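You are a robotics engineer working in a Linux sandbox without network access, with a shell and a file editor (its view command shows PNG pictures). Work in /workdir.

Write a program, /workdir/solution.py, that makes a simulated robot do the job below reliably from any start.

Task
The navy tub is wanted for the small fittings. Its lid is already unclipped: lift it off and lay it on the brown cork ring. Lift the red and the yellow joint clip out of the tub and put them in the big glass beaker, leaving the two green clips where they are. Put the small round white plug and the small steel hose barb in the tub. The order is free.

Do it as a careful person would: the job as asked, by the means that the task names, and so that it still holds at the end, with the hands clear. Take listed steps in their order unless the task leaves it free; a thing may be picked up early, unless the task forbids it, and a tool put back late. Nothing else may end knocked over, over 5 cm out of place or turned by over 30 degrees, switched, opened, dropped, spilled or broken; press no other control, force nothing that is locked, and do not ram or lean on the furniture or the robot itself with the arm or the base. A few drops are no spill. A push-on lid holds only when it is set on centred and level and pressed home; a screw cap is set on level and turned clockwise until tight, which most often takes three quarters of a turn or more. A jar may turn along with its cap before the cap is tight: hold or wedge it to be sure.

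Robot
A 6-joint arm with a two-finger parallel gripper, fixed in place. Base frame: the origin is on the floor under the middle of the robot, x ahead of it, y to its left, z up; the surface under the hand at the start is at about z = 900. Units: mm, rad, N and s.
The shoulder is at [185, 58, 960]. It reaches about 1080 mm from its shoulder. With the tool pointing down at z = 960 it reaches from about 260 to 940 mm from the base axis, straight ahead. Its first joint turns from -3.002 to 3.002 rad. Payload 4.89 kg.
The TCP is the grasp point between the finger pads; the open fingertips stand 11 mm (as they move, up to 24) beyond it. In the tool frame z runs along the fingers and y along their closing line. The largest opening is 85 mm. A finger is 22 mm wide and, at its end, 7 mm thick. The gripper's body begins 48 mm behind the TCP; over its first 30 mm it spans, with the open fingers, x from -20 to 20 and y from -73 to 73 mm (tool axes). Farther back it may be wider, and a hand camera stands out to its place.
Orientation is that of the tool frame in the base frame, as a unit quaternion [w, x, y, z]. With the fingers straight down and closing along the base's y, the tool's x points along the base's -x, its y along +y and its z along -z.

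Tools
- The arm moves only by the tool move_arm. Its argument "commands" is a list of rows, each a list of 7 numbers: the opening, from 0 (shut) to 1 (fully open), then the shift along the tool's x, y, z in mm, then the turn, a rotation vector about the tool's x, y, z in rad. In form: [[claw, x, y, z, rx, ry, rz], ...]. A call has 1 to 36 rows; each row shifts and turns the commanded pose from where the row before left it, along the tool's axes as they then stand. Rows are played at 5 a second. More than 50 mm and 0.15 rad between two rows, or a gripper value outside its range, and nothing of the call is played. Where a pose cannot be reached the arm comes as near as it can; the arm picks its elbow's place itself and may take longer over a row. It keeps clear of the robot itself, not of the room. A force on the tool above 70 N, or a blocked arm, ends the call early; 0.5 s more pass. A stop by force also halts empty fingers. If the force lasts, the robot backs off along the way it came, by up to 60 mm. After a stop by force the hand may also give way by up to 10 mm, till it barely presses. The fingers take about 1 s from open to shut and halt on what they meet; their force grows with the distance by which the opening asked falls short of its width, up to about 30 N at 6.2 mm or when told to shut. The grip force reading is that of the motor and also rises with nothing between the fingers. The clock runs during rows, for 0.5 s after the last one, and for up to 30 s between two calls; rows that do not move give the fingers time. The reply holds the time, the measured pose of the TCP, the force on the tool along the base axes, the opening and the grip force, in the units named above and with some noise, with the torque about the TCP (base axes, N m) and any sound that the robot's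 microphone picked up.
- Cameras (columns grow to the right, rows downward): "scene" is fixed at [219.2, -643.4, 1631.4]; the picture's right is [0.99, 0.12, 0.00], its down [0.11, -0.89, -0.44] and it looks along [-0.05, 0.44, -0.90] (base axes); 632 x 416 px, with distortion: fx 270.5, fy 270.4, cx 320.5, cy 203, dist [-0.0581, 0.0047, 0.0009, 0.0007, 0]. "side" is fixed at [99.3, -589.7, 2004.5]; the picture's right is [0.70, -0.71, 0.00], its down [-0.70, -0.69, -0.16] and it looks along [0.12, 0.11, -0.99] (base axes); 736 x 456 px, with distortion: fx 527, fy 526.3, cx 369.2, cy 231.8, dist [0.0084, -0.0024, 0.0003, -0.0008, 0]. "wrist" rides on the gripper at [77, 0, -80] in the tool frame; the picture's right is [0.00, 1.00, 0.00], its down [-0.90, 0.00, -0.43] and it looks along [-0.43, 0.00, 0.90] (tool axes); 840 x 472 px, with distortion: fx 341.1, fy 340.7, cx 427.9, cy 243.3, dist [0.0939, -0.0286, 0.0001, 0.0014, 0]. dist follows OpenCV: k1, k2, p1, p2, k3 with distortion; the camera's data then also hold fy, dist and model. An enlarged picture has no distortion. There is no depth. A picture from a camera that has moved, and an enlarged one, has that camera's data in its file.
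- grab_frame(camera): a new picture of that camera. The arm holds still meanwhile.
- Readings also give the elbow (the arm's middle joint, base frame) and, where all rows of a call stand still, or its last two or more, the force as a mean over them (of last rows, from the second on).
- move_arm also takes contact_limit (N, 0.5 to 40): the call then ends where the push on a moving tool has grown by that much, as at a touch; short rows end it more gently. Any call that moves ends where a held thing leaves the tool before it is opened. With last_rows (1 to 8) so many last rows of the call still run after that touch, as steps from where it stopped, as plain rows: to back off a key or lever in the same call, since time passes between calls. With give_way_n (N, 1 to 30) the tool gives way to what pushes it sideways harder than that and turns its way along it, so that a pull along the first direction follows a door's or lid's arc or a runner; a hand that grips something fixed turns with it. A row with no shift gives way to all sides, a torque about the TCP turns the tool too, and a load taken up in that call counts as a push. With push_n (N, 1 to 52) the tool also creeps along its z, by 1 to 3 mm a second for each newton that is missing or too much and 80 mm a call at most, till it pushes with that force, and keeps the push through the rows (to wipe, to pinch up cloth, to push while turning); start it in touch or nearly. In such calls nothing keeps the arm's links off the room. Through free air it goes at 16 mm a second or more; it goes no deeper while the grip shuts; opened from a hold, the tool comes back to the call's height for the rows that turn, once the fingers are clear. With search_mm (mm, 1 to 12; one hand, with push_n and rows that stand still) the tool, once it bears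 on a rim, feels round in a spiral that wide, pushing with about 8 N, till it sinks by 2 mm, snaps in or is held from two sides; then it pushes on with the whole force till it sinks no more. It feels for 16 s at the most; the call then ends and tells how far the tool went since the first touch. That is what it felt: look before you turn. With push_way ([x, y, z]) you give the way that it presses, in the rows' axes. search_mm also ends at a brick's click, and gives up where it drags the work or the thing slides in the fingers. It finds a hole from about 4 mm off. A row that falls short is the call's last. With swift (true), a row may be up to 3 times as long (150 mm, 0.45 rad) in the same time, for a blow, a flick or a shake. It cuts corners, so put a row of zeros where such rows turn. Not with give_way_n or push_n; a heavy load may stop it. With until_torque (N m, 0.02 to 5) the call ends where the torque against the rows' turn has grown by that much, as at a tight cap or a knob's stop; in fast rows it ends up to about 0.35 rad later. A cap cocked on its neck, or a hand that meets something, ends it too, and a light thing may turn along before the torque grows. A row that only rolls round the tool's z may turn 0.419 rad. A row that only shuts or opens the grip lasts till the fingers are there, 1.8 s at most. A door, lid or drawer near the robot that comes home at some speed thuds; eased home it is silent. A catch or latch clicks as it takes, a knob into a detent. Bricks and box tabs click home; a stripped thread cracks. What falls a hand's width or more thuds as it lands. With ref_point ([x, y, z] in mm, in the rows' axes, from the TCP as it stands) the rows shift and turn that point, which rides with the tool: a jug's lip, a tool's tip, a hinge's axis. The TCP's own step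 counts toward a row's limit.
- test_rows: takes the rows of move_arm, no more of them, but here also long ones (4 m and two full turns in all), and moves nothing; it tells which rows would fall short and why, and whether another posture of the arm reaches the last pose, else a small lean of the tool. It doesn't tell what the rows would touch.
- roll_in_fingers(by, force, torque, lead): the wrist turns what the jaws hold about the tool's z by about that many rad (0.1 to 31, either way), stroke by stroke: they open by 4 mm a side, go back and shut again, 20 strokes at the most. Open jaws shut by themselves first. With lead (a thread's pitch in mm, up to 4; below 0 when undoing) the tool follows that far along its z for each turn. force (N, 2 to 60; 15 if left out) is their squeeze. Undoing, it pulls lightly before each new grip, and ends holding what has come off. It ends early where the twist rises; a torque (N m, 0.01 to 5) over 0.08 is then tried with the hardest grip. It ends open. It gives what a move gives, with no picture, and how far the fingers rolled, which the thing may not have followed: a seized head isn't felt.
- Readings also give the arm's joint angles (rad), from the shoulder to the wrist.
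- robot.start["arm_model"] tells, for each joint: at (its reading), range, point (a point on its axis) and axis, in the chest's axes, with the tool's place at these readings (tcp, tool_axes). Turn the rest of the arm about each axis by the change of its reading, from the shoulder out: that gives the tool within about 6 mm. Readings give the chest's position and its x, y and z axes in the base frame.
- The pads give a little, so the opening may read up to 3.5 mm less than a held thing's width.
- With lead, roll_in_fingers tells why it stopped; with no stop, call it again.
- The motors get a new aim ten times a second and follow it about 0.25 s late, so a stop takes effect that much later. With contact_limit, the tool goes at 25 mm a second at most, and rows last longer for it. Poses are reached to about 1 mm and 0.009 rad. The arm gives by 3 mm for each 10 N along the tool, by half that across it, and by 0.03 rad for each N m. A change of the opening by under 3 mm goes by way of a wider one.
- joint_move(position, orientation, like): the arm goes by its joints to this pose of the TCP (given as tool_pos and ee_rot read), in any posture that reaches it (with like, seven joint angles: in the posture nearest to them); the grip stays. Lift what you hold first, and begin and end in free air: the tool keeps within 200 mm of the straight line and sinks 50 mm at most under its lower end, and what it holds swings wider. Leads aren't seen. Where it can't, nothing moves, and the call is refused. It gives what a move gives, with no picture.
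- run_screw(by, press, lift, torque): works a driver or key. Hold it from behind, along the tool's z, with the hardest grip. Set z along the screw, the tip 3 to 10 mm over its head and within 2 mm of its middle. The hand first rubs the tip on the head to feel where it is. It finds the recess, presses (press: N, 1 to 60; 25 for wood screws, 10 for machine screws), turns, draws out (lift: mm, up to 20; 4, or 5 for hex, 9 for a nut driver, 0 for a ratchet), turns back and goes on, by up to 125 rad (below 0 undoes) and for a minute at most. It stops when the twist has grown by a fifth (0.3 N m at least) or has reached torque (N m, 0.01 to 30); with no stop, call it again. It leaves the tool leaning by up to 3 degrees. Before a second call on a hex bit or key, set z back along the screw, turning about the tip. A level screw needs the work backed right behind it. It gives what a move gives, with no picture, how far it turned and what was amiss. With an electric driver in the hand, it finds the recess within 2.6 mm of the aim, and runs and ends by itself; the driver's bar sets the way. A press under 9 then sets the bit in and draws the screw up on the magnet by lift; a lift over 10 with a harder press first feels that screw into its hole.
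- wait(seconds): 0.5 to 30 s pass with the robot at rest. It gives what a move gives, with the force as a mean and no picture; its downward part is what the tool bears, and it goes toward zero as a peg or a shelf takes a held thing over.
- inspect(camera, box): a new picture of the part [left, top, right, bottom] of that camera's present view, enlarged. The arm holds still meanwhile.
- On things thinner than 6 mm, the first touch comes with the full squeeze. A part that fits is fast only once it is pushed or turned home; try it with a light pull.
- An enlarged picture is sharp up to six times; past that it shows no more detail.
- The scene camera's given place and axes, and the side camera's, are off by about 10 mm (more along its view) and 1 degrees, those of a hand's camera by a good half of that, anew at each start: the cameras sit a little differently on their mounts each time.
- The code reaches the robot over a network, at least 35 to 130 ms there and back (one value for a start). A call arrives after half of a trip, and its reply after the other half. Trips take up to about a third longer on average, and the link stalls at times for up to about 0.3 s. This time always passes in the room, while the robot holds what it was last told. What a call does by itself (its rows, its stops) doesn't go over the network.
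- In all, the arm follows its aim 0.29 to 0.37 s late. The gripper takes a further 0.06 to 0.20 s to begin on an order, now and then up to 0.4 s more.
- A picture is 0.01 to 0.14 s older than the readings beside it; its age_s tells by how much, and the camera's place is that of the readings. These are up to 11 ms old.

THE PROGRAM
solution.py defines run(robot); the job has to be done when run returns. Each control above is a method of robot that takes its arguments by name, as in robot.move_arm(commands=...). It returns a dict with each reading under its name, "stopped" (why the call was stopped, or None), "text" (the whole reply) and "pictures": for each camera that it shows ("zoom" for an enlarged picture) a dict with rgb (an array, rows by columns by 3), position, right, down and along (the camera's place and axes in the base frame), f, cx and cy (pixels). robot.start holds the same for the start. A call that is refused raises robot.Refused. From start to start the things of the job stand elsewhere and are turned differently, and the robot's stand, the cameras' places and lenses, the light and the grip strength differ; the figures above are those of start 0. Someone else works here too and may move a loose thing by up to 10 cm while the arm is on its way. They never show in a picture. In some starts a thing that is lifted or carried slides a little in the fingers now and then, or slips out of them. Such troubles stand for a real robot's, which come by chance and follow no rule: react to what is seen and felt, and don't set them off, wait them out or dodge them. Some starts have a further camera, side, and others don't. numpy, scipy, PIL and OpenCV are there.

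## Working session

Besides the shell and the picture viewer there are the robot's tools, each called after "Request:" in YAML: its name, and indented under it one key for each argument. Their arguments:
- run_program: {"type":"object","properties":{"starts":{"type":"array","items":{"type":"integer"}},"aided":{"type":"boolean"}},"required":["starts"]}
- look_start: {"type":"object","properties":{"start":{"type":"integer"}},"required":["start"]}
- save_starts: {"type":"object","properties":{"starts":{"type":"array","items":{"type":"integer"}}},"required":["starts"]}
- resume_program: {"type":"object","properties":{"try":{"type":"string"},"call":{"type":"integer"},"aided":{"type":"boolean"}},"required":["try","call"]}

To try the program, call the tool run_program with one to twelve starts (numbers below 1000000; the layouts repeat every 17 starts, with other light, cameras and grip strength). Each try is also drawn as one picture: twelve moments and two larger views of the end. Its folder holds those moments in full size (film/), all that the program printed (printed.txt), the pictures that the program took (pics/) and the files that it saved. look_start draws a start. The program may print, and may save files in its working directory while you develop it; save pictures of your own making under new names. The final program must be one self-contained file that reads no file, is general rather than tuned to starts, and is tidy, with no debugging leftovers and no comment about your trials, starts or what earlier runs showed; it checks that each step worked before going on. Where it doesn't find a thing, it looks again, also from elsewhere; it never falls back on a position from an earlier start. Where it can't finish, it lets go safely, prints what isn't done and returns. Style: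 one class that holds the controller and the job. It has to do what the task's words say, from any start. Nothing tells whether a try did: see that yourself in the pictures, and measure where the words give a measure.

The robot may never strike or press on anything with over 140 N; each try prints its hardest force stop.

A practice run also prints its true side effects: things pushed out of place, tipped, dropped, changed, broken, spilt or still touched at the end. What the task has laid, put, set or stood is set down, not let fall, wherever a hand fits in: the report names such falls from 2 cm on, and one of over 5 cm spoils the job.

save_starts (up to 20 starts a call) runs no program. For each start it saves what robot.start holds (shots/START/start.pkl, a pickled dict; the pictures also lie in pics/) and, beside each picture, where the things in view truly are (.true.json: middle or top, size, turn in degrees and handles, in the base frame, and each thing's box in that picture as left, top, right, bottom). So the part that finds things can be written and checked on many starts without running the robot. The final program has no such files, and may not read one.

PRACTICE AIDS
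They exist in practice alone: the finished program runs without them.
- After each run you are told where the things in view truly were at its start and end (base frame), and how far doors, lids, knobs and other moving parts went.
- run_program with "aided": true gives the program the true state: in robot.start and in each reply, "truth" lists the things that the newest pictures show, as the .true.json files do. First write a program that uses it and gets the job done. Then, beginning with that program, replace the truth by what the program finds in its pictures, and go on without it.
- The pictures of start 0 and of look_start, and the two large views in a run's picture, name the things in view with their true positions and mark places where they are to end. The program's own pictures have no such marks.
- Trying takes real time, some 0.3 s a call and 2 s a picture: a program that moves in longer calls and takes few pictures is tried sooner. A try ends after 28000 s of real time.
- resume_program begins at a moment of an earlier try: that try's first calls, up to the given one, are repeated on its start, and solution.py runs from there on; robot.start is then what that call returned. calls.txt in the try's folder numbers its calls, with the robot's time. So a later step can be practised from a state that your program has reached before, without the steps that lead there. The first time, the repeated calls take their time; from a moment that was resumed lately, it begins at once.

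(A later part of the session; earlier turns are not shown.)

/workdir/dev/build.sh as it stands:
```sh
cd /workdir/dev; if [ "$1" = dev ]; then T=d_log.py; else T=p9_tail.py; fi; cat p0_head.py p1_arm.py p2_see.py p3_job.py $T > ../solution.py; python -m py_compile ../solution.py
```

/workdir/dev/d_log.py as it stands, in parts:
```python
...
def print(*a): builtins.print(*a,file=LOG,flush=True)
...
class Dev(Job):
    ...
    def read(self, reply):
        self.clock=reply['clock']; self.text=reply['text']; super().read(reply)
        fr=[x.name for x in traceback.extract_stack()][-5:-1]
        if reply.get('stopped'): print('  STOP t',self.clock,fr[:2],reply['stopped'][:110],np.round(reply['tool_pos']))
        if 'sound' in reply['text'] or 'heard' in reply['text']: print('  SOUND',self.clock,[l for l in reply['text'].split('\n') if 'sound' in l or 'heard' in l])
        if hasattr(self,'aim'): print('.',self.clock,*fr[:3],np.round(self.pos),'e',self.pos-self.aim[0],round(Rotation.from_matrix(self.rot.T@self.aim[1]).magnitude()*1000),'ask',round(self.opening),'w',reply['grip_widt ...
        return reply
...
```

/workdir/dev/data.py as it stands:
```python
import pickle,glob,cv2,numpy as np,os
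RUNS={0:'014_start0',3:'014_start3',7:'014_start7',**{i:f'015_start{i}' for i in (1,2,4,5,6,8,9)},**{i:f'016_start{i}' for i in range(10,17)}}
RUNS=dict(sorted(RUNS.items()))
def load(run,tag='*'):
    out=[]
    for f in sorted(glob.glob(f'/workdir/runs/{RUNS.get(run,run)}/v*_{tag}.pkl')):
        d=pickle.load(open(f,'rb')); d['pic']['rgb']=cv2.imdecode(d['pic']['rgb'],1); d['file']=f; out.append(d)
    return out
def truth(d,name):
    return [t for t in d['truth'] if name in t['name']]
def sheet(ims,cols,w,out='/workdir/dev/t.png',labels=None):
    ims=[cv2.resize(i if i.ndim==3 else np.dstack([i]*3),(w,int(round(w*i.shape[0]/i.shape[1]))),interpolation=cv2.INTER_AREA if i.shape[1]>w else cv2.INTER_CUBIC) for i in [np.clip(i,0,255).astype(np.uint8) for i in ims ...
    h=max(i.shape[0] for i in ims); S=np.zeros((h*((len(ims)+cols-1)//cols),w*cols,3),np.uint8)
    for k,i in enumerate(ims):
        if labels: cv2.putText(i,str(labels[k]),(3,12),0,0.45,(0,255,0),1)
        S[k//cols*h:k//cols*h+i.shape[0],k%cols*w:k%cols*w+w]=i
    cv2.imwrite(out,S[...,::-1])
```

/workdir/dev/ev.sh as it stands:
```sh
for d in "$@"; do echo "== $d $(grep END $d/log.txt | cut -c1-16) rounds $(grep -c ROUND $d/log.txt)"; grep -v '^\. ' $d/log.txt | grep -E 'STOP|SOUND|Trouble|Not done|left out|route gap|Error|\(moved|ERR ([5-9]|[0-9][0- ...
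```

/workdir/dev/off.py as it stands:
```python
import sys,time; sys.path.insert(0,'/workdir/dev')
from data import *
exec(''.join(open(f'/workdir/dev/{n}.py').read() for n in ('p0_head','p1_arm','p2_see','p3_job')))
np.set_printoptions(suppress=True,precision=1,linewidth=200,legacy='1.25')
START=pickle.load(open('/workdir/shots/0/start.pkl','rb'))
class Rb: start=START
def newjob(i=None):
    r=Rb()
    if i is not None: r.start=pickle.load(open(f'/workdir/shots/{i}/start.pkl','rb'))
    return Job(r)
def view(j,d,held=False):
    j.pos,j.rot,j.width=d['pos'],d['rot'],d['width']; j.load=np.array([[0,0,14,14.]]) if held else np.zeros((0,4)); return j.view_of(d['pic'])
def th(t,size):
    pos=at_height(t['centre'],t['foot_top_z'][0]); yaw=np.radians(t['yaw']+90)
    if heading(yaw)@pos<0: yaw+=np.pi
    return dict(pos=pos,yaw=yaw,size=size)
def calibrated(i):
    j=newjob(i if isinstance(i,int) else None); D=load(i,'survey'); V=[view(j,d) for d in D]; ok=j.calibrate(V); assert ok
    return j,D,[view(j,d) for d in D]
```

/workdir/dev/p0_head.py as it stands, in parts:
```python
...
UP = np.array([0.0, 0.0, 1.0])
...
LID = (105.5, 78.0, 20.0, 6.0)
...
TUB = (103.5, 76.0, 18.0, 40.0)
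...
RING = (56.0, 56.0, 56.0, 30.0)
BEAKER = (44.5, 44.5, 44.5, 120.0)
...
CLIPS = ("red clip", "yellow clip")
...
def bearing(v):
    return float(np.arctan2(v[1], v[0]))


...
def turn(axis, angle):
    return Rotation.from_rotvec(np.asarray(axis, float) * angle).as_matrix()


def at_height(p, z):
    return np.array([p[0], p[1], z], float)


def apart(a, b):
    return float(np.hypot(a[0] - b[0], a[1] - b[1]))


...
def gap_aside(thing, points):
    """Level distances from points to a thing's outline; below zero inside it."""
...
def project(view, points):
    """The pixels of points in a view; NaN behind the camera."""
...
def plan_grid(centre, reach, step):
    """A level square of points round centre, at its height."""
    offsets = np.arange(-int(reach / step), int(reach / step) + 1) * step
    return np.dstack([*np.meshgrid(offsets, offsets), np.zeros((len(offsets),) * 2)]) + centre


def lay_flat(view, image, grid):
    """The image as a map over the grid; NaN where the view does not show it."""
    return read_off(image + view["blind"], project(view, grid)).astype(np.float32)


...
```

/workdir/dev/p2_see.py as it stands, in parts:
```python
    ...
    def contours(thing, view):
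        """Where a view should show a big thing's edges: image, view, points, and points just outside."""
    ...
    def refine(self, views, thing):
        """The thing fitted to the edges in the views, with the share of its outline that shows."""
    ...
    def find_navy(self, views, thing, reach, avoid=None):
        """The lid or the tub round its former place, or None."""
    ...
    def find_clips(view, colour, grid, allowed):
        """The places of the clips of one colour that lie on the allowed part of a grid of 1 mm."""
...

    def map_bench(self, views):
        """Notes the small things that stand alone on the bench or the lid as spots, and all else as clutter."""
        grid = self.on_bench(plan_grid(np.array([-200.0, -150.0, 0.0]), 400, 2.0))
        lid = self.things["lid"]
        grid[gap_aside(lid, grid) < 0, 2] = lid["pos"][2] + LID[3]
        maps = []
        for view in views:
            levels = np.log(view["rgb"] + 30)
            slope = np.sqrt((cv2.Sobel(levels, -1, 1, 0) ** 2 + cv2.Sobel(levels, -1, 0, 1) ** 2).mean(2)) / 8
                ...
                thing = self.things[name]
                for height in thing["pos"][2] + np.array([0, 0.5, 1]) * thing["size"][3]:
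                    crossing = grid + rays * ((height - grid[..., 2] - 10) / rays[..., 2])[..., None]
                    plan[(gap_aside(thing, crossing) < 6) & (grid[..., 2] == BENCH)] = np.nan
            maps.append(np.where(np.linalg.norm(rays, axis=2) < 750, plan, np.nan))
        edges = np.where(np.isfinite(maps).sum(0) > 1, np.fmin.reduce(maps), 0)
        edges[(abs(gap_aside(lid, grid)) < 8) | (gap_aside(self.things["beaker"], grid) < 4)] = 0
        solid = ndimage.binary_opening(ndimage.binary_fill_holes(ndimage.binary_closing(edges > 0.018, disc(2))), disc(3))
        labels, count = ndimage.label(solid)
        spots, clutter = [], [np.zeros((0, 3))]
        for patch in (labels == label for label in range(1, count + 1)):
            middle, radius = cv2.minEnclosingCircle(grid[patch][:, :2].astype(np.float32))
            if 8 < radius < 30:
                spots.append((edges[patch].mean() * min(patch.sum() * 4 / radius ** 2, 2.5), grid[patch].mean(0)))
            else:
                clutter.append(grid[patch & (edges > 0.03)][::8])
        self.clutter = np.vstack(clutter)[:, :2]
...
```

```bash
cd /workdir; bash dev/ev.sh runs/017_*; grep -v '^\. ' runs/017_start17/log.txt | cut -c1-220 | head -90
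```

```text
== runs/017_start17 END t 537.0 ['ba rounds 11
  see lid find_site [ 595. -605.  940.] 0 ERR 13.1 [-2.1 12.9]
  see lid take_stock [ 590. -616.  940.] 0.94 ERR 7.1 [-6.3 -3.3]
Trouble: the ring is not in sight.
  see lid take_stock [ 586. -610.  940.] 0.9 ERR 13.2 [-13.1  -1.4]
Trouble: the ring is not in sight.
  see lid take_stock [ 581. -609.  940.] 0.83 ERR 18.1 [-17.8  -3.3]
  ring take_stock (0.61, 'ERR 8.0 [-8.   0.5]')
  see ring take_stock [ 500. -475.  900.] 0.61 ERR 8.0 [-8.   0.5]
  see lid check_lid [ 491. -480.  930.] 1.0 ERR 5.3 [-5.  -1.7]
  STOP t 137.2 ['put_in_beaker', 'travel'] the held thing left the tool [ 132. -646. 1068.]
Trouble: the held thing left the tool 
  STOP t 200.3 ['put_in_tub', 'set_down'] TOUCH [ 614. -627.  931.]
  see lid check_lid [ 489. -479.  930.] 1.0 ERR 7.5 [-7.2 -2.3]
  route gap 9.0 to [ 551. -439. 1050.]
  STOP t 274.9 ['put_in_tub', 'set_down'] TOUCH [ 601. -594.  931.]
Trouble: a place is out of reach.
  route gap -1000.0 to [ 904. -559. 1114.]
Trouble: there is no free way.
  route gap -1000.0 to [ 819. -644. 1107.]
Trouble: there is no free way.
Trouble: a place is out of reach.
Trouble: a place is out of reach.
  see lid check_lid [ 490. -479.  930.] 1.0 ERR 6.9 [-6.5 -2.5]
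Trouble: a place is out of reach.
  route gap -1000.0 to [ 908. -563. 1118.]
Trouble: there is no free way.
Trouble: a place is out of reach.
  see lid check_lid [ 490. -479.  930.] 1.0 ERR 6.5 [-6.  -2.5]
Trouble: a place is out of reach.
  see lid check_lid [ 490. -480.  930.] 1.0 ERR 6.1 [-5.7 -2.2]
Not done: the red clip in the beaker.
== runs/017_start26 END t 277.5 ['ba rounds 3
  see lid find_site [ 635. -660.  940.] 0 ERR 7.7 [ 2.9 -7.1]
A viewpoint is left out: the arm fell short.
  ring lay_lid (0.51, 'ERR 5.2 [-3.9  3.5]')
  grasp plan red clip ERR 7.5 [ 7.3 -2. ] swing 0 lean 32 55.0 5.4
  STOP t 135.9 ['put_in_beaker', 'travel'] the held thing left the tool [ 223. -706. 1069.]
  SOUND 135.9 ['heard: thud']
Trouble: the held thing left the tool 
  STOP t 167.9 ['put_in_tub', 'set_down'] TOUCH [ 644. -661.  933.]
  route gap -1000.0 to [ 844. -679. 1125.]
Trouble: there is no free way.
Trouble: a place is out of reach.
  STOP t 267.0 ['put_in_tub', 'set_down'] TOUCH [ 642. -620.  933.]
ROUND 0 t 0.0 []
  see lid find_site [ 595. -605.  940.] 0 ERR 13.1 [-2.1 12.9]
  see lid take_stock [ 590. -616.  940.] 0.94 ERR 7.1 [-6.3 -3.3]
  ring take_stock None
Trouble: the ring is not in sight.
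ROUND 1 t 18.9 []
  see lid take_stock [ 586. -610.  940.] 0.9 ERR 13.2 [-13.1  -1.4]
  ring take_stock None
Trouble: the ring is not in sight.
ROUND 2 t 35.4 []
  see lid take_stock [ 581. -609.  940.] 0.83 ERR 18.1 [-17.8  -3.3]
  ring take_stock (0.61, 'ERR 8.0 [-8.   0.5]')
  see ring take_stock [ 500. -475.  900.] 0.61 ERR 8.0 [-8.   0.5]
  see lid take_stock [ 596. -618.  940.] 0.99 ERR 1.1 [-0.5 -0.9]
  see ring take_stock [ 506. -481.  900.] 0.8 ERR 0.3 [0.3 0. ]
  see beaker take_stock [  20. -649.  900.] 0.9 ERR 1.7 [-0.8  1.5]
  spots [[-403, -107, 0], [60, -346, 0], [-477, -262, 0], [-111, 102, 0], [-388, 222, 0]]
  lift plan [-45.0, 0.0, 1.0] 23
  see lid lift_lid [ 598. -615.  940.] 0.88 ERR 3.2 [-1.3  2.9]
  ring lift_lid (0.88, 'ERR 4.0 [-2.6  3. ]')
  lay plan [-15.   5.  30.] 25
  ring lay_lid None
  lay plan [-15.   5.  30.] 25
  ring lay_lid (0.51, 'ERR 3.0 [1.9 2.3]')
ROUND 3 t 94.4 []
  see lid check_lid [ 491. -480.  930.] 1.0 ERR 5.3 [-5.  -1.7]
  see beaker take_stock [  20. -649.  900.] 0.92 ERR 1.7 [-0.6  1.6]
  spots [[-403, -108, 0], [-110, -78, 0]]
  see tub look_in_tub [ 613. -631.  900.] 1.0 ERR 0.5 [0.5 0. ]
  fittings look_in_tub {'plug': (0.45, 'ERR 547.0'), 'barb': (0.18, 'ERR 343.7')}
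  grasp plan red clip ERR 3.6 [3.5 0.5] swing 0 lean 20 49.0 7.7
  picked red clip t 132.8 w 32.8
  STOP t 137.2 ['put_in_beaker', 'travel'] stopped in row 19: the held thing left the tool; the commanded pose is now the measured one [ 132. -646. 1068.]
Trouble: stopped in row 19: the held thing left the tool; the commanded pose is now the measured one.
  see tub look_in_tub [ 613. -631.  900.] 1.0 ERR 0.2 [0.2 0. ]
  fittings look_in_tub {'plug': (0.43, 'ERR 547.1'), 'barb': (0.17, 'ERR 343.4')}
  grasp plan yellow clip ERR 1.3 [ 1.3 -0.3] swing 0 lean 10 55.0 17.4
  picked yellow clip t 152.6 w 31.4
  see beaker put_in_beaker [  20. -649.  900.] 0.97 ERR 2.5 [-0.5  2.4]
  see beaker put_in_beaker [  21. -649.  900.] 0.97 ERR 2.3 [-0.   2.3]
  see tub look_in_tub [ 613. -631.  900.] 1.0 ERR 0.2 [0.2 0.1]
  fittings look_in_tub {'plug': (0.41, 'ERR 546.5'), 'barb': (0.17, 'ERR 343.4')}
  fittings identify {'plug': (0.26, 'ERR 149.1'), 'barb': (0.65, 'ERR 1.2 [')}
  grasp plan barb ERR 1.2 [-0.4  1.1] swing 0 lean 0 44.0 121.5
  picked barb t 189.9 w 20.5
  see tub put_in_tub [ 612. -631.  900.] 1.0 ERR 0.9 [-0.8 -0.3]
  STOP t 200.3 ['put_in_tub', 'set_down'] stopped in row 17: the force on the tool changed by as much as was asked; the commanded pose now lies on the r [ 614. -627.  931.]
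  see tub look_in_tub [ 613. -631.  900.] 1.0 ERR 0.2 [ 0.1 -0.1]
  fittings look_in_tub {'plug': (0.4, 'ERR 546.1'), 'barb': (0.57, 'ERR 8.1 [')}
  fittings identify {'plug': (0.17, 'ERR 398.3'), 'barb': (0.2, 'ERR 146.2')}
ROUND 4 t 210.8 ['barb', 'lid', 'yellow clip']
  see lid check_lid [ 489. -479.  930.] 1.0 ERR 7.5 [-7.2 -2.3]
  see beaker take_stock [  20. -650.  900.] 0.8 ERR 1.3 [-0.5  1.3]
  spots [[-241, 142, 0], [-478, -263, 0], [-345, -445, 0], [-21, -410, 0], [-117, -80, 0]]
  see tub look_in_tub [ 613. -631.  900.] 1.0 ERR 0.3 [ 0.  -0.3]
  fittings look_in_tub {'plug': (0.39, 'ERR 546.8'), 'barb': (0.56, 'ERR 8.3 [')}
  see tub look_in_tub [ 613. -631.  900.] 1.0 ERR 0.5 [-0.4 -0.1]
  fittings look_in_tub {'plug': (0.43, 'ERR 546.0'), 'barb': (0.56, 'ERR 8.3 [')}
  route gap 9.0 to [ 551. -439. 1050.]
  fittings identify {'plug': (0.38, 'ERR 478.2'), 'barb': (0.24, 'ERR 271.5')}
  fittings identify {'plug': (0.69, 'ERR 3.8 ['), 'barb': (0.2, 'ERR 551.9')}
  grasp plan plug ERR 3.8 [-3.7  1. ] swing 0 lean 0 48.6 71.6
  picked plug t 263.5 w 27.0
  see tub put_in_tub [ 613. -631.  900.] 0.98 ERR 0.6 [ 0.5 -0.2]
  STOP t 274.9 ['put_in_tub', 'set_down'] stopped in row 17: the force on the tool changed by as much as was asked; the commanded pose now lies on the r [ 601. -594.  931.]
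  see tub look_in_tub [ 613. -631.  900.] 0.98 ERR 1.1 [-1.   0.4]
  fittings look_in_tub {'plug': (0.9, 'ERR 4.2 ['), 'barb': (0.59, 'ERR 2.0 [')}
  fittings identify {'plug': (0.31, 'ERR 547.8'), 'barb': (0.1, 'ERR 548.7')}
Trouble: a place is out of reach.
  fittings identify {'plug': (0.17, 'ERR 151.6'), 'barb': (0.21, 'ERR 156.9')}
ROUND 5 t 290.9 ['barb', 'lid', 'plug', 'yellow clip']
  see lid check_lid [ 493. -481.  930.] 1.0 ERR 3.6 [-3.4 -1.3]
  see beaker take_stock [  19. -650.  900.] 0.91 ERR 1.5 [-0.7  1.3]
  spots [[46, 238, 0], [46, 131, 0], [-107, -79, 0], [-9, -415, 0]]
  see tub look_in_tub [ 613. -631.  900.] 1.0 ERR 0.6 [-0.3  0.5]
  fittings look_in_tub {'plug': (0.91, 'ERR 3.5 ['), 'barb': (0.57, 'ERR 8.4 [')}
  see tub look_in_tub [ 614. -632.  900.] 1.0 ERR 0.7 [0.1 0.7]
  fittings look_in_tub {'plug': (0.9, 'ERR 3.7 ['), 'barb': (0.58, 'ERR 8.4 [')}
  route gap -1000.0 to [ 904. -559. 1114.]
Trouble: there is no free way.
  route gap -1000.0 to [ 819. -644. 1107.]
Trouble: there is no free way.
  fittings identify {'plug': (0.18, 'ERR 144.8'), 'barb': (0.21, 'ERR 139.2')}
Trouble: a place is out of reach.
ROUND 6 t 328.4 ['barb', 'lid', 'plug', 'yellow clip']
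  see lid check_lid [ 492. -479.  930.] 1.0 ERR 4.8 [-4.7 -0.9]
  see beaker take_stock [  20. -650.  900.] 0.86 ERR 1.5 [-0.6  1.4]
  spots [[-18, -410, 0], [-106, -79, 0], [-352, -457, 0]]
  see tub look_in_tub [ 613. -631.  900.] 1.0 ERR 1.0 [-0.8  0.6]
  fittings look_in_tub {'plug': (0.89, 'ERR 4.4 ['), 'barb': (0.57, 'ERR 8.2 [')}
```

```bash
cd /workdir/dev && grep -v '^\. ' ../runs/017_start26/log.txt | grep -v 'see tub' | sed -n '14,34p' | cut -c1-170; cat >> off.py <<'E'
def tours(run):
    D=load(run); out=[]
    for k,d in enumerate(D):
        if d['tag']=='tour':
            if k==0 or D[k-1]['tag']!='tour' or len(out[-1])==5: out.append([])
            out[-1].append(d)
    return out
def lastmount(run): return pickle.load(open(sorted(glob.glob(f'/workdir/runs/{run}/v*.pkl'))[-1],'rb'))['mount']
def alltruth(D): return {t['name']:t for d in D for t in d['truth']}
def setup(run,D,mount=None):
    j=newjob(); j.mount=lastmount(run) if mount is None else mount; T=alltruth(D)
    for n,f,s in (('lid','navy tub lid',LID),('tub','navy clip tub',TUB),('ring','cork ring',RING),('beaker','big beaker',BEAKER)):
        if f in T: j.things[n]=th(T[f],s)
    j.site=D[-1]['site']
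    return j,[view(j,d) for d in D]
E
cat > t7.py <<'E'
from off import *
import inspect
src=open('p2_see.py').read(); a=src.index('    def map_bench'); import textwrap
exec(textwrap.dedent(src[a:]).replace('    labels, count','    global DBG; DBG=(grid,edges,solid)\n    labels, count')); 
ims=[]
for spec in sys.argv[1:]:
    run,ks=spec.split(':')
    for k in map(int,ks.split(',')):
        j,V=setup(run,tours(run)[k]); map_bench(j,V); G,e,s=DBG
        C=np.nan_to_num(np.nanmedian([np.dstack([lay_flat(v,v['rgb'][...,c],G+UP*10) for c in range(3)]) for v in V],0))
        M=np.dstack([np.clip(e*5000,0,255)]*3); M[...,2]*=1-s
        for n,t in j.things.items():
            if 'spot' in n:
                r,c=np.unravel_index(np.linalg.norm(G[...,:2]-t['pos'][:2],axis=2).argmin(),e.shape); cv2.circle(M,(int(c),int(r)),14,(255,0,0),1)
        ims+=[np.rot90(x,1)[:,::-1] for x in (C,M)]
sheet(ims,4,401)
E
python t7.py 017_start17:0,3,4,5 017_start26:0,1,2 2>&1 | grep -v -i -e warn -e nanmed
```

```text
  lay plan [ 0.  0. 30.] -10
  ring lay_lid (0.51, 'ERR 5.2 [-3.9  3.5]')
ROUND 1 t 55.5 []
  see lid check_lid [ 414. -337.  930.] 0.99 ERR 2.4 [-2.3  0.5]
  see beaker take_stock [ 139. -727.  900.] 0.9 ERR 2.8 [-2.7  0.7]
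  spots [[-547, -82, 0], [36, 122, 0]]
  fittings look_in_tub {'plug': (0.41, 'ERR 547.8'), 'barb': (0.08, 'ERR 500.1')}
  grasp plan red clip ERR 7.5 [ 7.3 -2. ] swing 0 lean 32 55.0 5.4
  picked red clip t 95.3 w 33.1
  see beaker put_in_beaker [ 139. -726.  900.] 0.97 ERR 3.6 [-3.2  1.7]
  see beaker put_in_beaker [ 139. -725.  900.] 0.93 ERR 3.7 [-3.3  1.7]
  fittings look_in_tub {'plug': (0.43, 'ERR 547.6'), 'barb': (0.08, 'ERR 502.8')}
  grasp plan yellow clip ERR 1.4 [ 1.4 -0.2] swing 0 lean 22 55.0 19.5
  picked yellow clip t 131.7 w 31.9
  STOP t 135.9 ['put_in_beaker', 'travel'] stopped in row 18: the held thing left the tool; the commanded pose is now the measured one [ 223. -706. 1069.]
  SOUND 135.9 ['heard: thud']
Trouble: stopped in row 18: the held thing left the tool; the commanded pose is now the measured one.
  fittings look_in_tub {'plug': (0.4, 'ERR 547.8'), 'barb': (0.08, 'ERR 503.8')}
  fittings identify {'plug': (0.23, 'ERR 106.1'), 'barb': (0.64, 'ERR 2.4 [')}
  grasp plan barb ERR 2.4 [1.3 2. ] swing 0 lean 0 44.0 31.4
  picked barb t 156.1 w 20.8
```

View /workdir/dev/t.png

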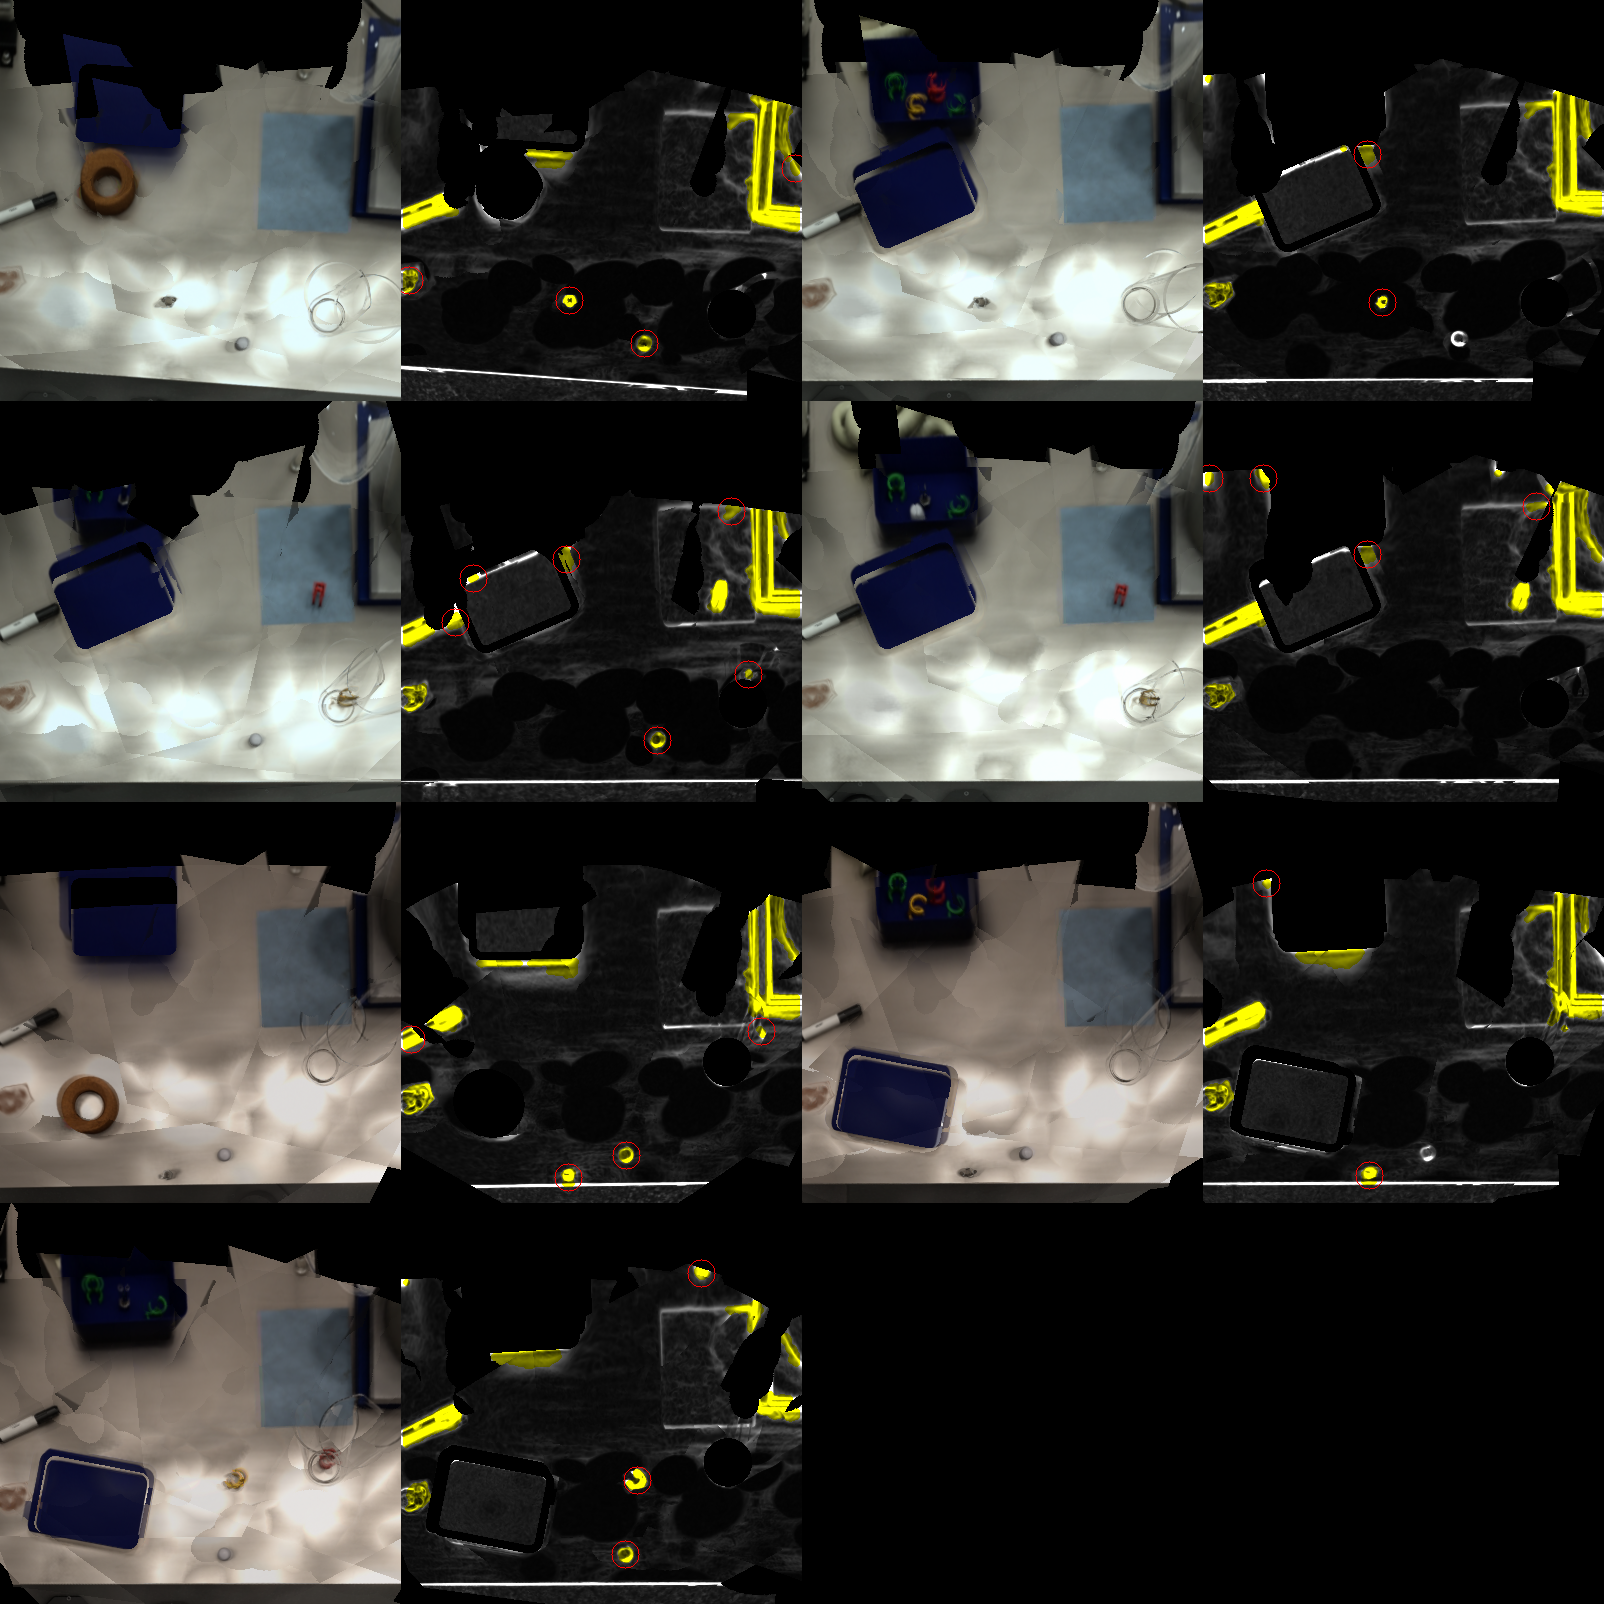

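```bash
cd /workdir/dev && cat > t8.py <<'E'
from off import *
run='017_start17'; j,V=setup(run,tours(run)[4]); lid=j.things['lid']; print(lid); f=j.find_navy(V,dict(lid,pos=at_height(j.things['ring']['pos'],930)),60); print(f, j.refine(V,lid))
ims=[]
for v in V:
    im=np.clip(v['rgb']*1.6,0,255).astype(np.uint8); u,w=project(v,lid['pos']); c=cv2.resize(cv2.getRectSubPix(im,(280,200),(float(u),float(w))),None,fx=2,fy=2)
    for t,col in ((lid,(0,255,0)),(f,(255,0,0))):
        _,_,P,O=j.contours(t,v)[0]
        for p,o in zip(project(v,P),O):
            if np.isfinite(o).all() and np.isfinite(p).all(): cv2.circle(c,tuple(int(x) for x in (p-(u,w))*2+(279.5,199.5)),1,col,-1)
    ims.append(c)
sheet(ims,3,560)
E
python t8.py; cat > t9.py <<'E'
from off import *
M=pickle.load(open('mounts.pkl','rb')); import cal0
E={}
for i in RUNS:
    j=newjob()
    for d in load(i,'tub')[:1]+load(i,'clip'):
        v=view(j,d); w=cal0.mk0(d,M[i]); v['pos'],v['rot']=w['pos'],w['rot']; tub=th(truth(d,'clip tub')[0],TUB)
        for h in (9,12,15,18):
            G=plan_grid(tub['pos']+UP*(4+h-9),135,1.)
            for c in (*CLIPS,'green clip'):
                for p in j.find_clips(v,c,G,gap_aside(tub,G)<0):
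                    t=min(truth(d,'joint clip'),key=lambda t:apart(t['centre'],p)); a=bearing(p-v['pos']); E.setdefault((d['tag'],c,h),[]).append(((p-t['centre'])@turn(UP,a))[:2])
for k,e in sorted(E.items()): e=np.array(e); print(k,len(e),e.mean(0),e.std(0),np.abs(e).max(0))
E
python t9.py
```

```text
{'pos': array([ 496., -482.,  930.]), 'yaw': -0.3839724354387525, 'size': (105.5, 78.0, 20.0, 6.0)}
{'pos': array([ 489.4, -478.6,  930. ]), 'size': (105.5, 78.0, 20.0, 6.0), 'yaw': -0.39810557251623446, 'share': 1.0} {'pos': array([ 489.3, -478.6,  930. ]), 'size': (105.5, 78.0, 20.0, 6.0), 'yaw': -0.39903647453213054, 'share': 1.0}
('clip', 'green clip', 9) 64 [3.84 0.86] [1.38 0.92] [7.73 3.49]
('clip', 'green clip', 12) 64 [1.26 0.76] [1.22 0.93] [3.77 2.78]
('clip', 'green clip', 15) 64 [-1.27  0.71] [1.64 0.99] [4.23 2.52]
('clip', 'green clip', 18) 64 [-3.76  0.69] [2.3  1.06] [7.21 3.01]
('clip', 'red clip', 9) 17 [ 5.34 -0.14] [1.3  0.97] [8.28 2.12]
('clip', 'red clip', 12) 17 [2.51 0.04] [0.62 0.76] [3.5 1.8]
('clip', 'red clip', 15) 17 [0.02 0.04] [0.68 0.77] [1.23 1.43]
('clip', 'red clip', 18) 17 [-2.45 -0.08] [0.84 1.08] [3.93 2.53]
('clip', 'yellow clip', 9) 32 [ 1.04 -1.03] [0.98 0.97] [3.26 2.36]
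('clip', 'yellow clip', 12) 32 [-0.58 -1.15] [1.21 0.85] [2.3  2.63]
('clip', 'yellow clip', 15) 32 [-2.23 -1.04] [1.46 0.81] [4.26 2.43]
('clip', 'yellow clip', 18) 32 [-3.84 -0.96] [1.74 0.81] [6.2  2.53]
('tub', 'green clip', 9) 34 [3.87 1.03] [1.15 0.81] [7.09 2.69]
('tub', 'green clip', 12) 34 [1.16 1.12] [1.11 0.97] [2.98 3.41]
('tub', 'green clip', 15) 34 [-1.62  1.09] [1.57 0.95] [4.07 2.98]
('tub', 'green clip', 18) 34 [-4.36  1.17] [2.18 0.98] [7.4  2.91]
('tub', 'red clip', 9) 17 [ 4.52 -0.12] [0.84 0.85] [6.93 2.01]
('tub', 'red clip', 12) 17 [ 2.02 -0.51] [0.75 0.74] [3.58 1.79]
('tub', 'red clip', 15) 17 [-0.42 -0.74] [0.81 0.82] [2.5  1.94]
('tub', 'red clip', 18) 17 [-2.99 -0.88] [0.85 0.71] [4.72 2.06]
('tub', 'yellow clip', 9) 17 [ 0.79 -1.39] [0.5  0.55] [1.68 2.41]
('tub', 'yellow clip', 12) 17 [-1.   -1.07] [0.44 0.47] [1.78 1.94]
('tub', 'yellow clip', 15) 17 [-2.78 -1.23] [0.48 0.55] [3.58 2.39]
('tub', 'yellow clip', 18) 17 [-4.49 -1.24] [0.64 0.7 ] [5.64 3.23]
```

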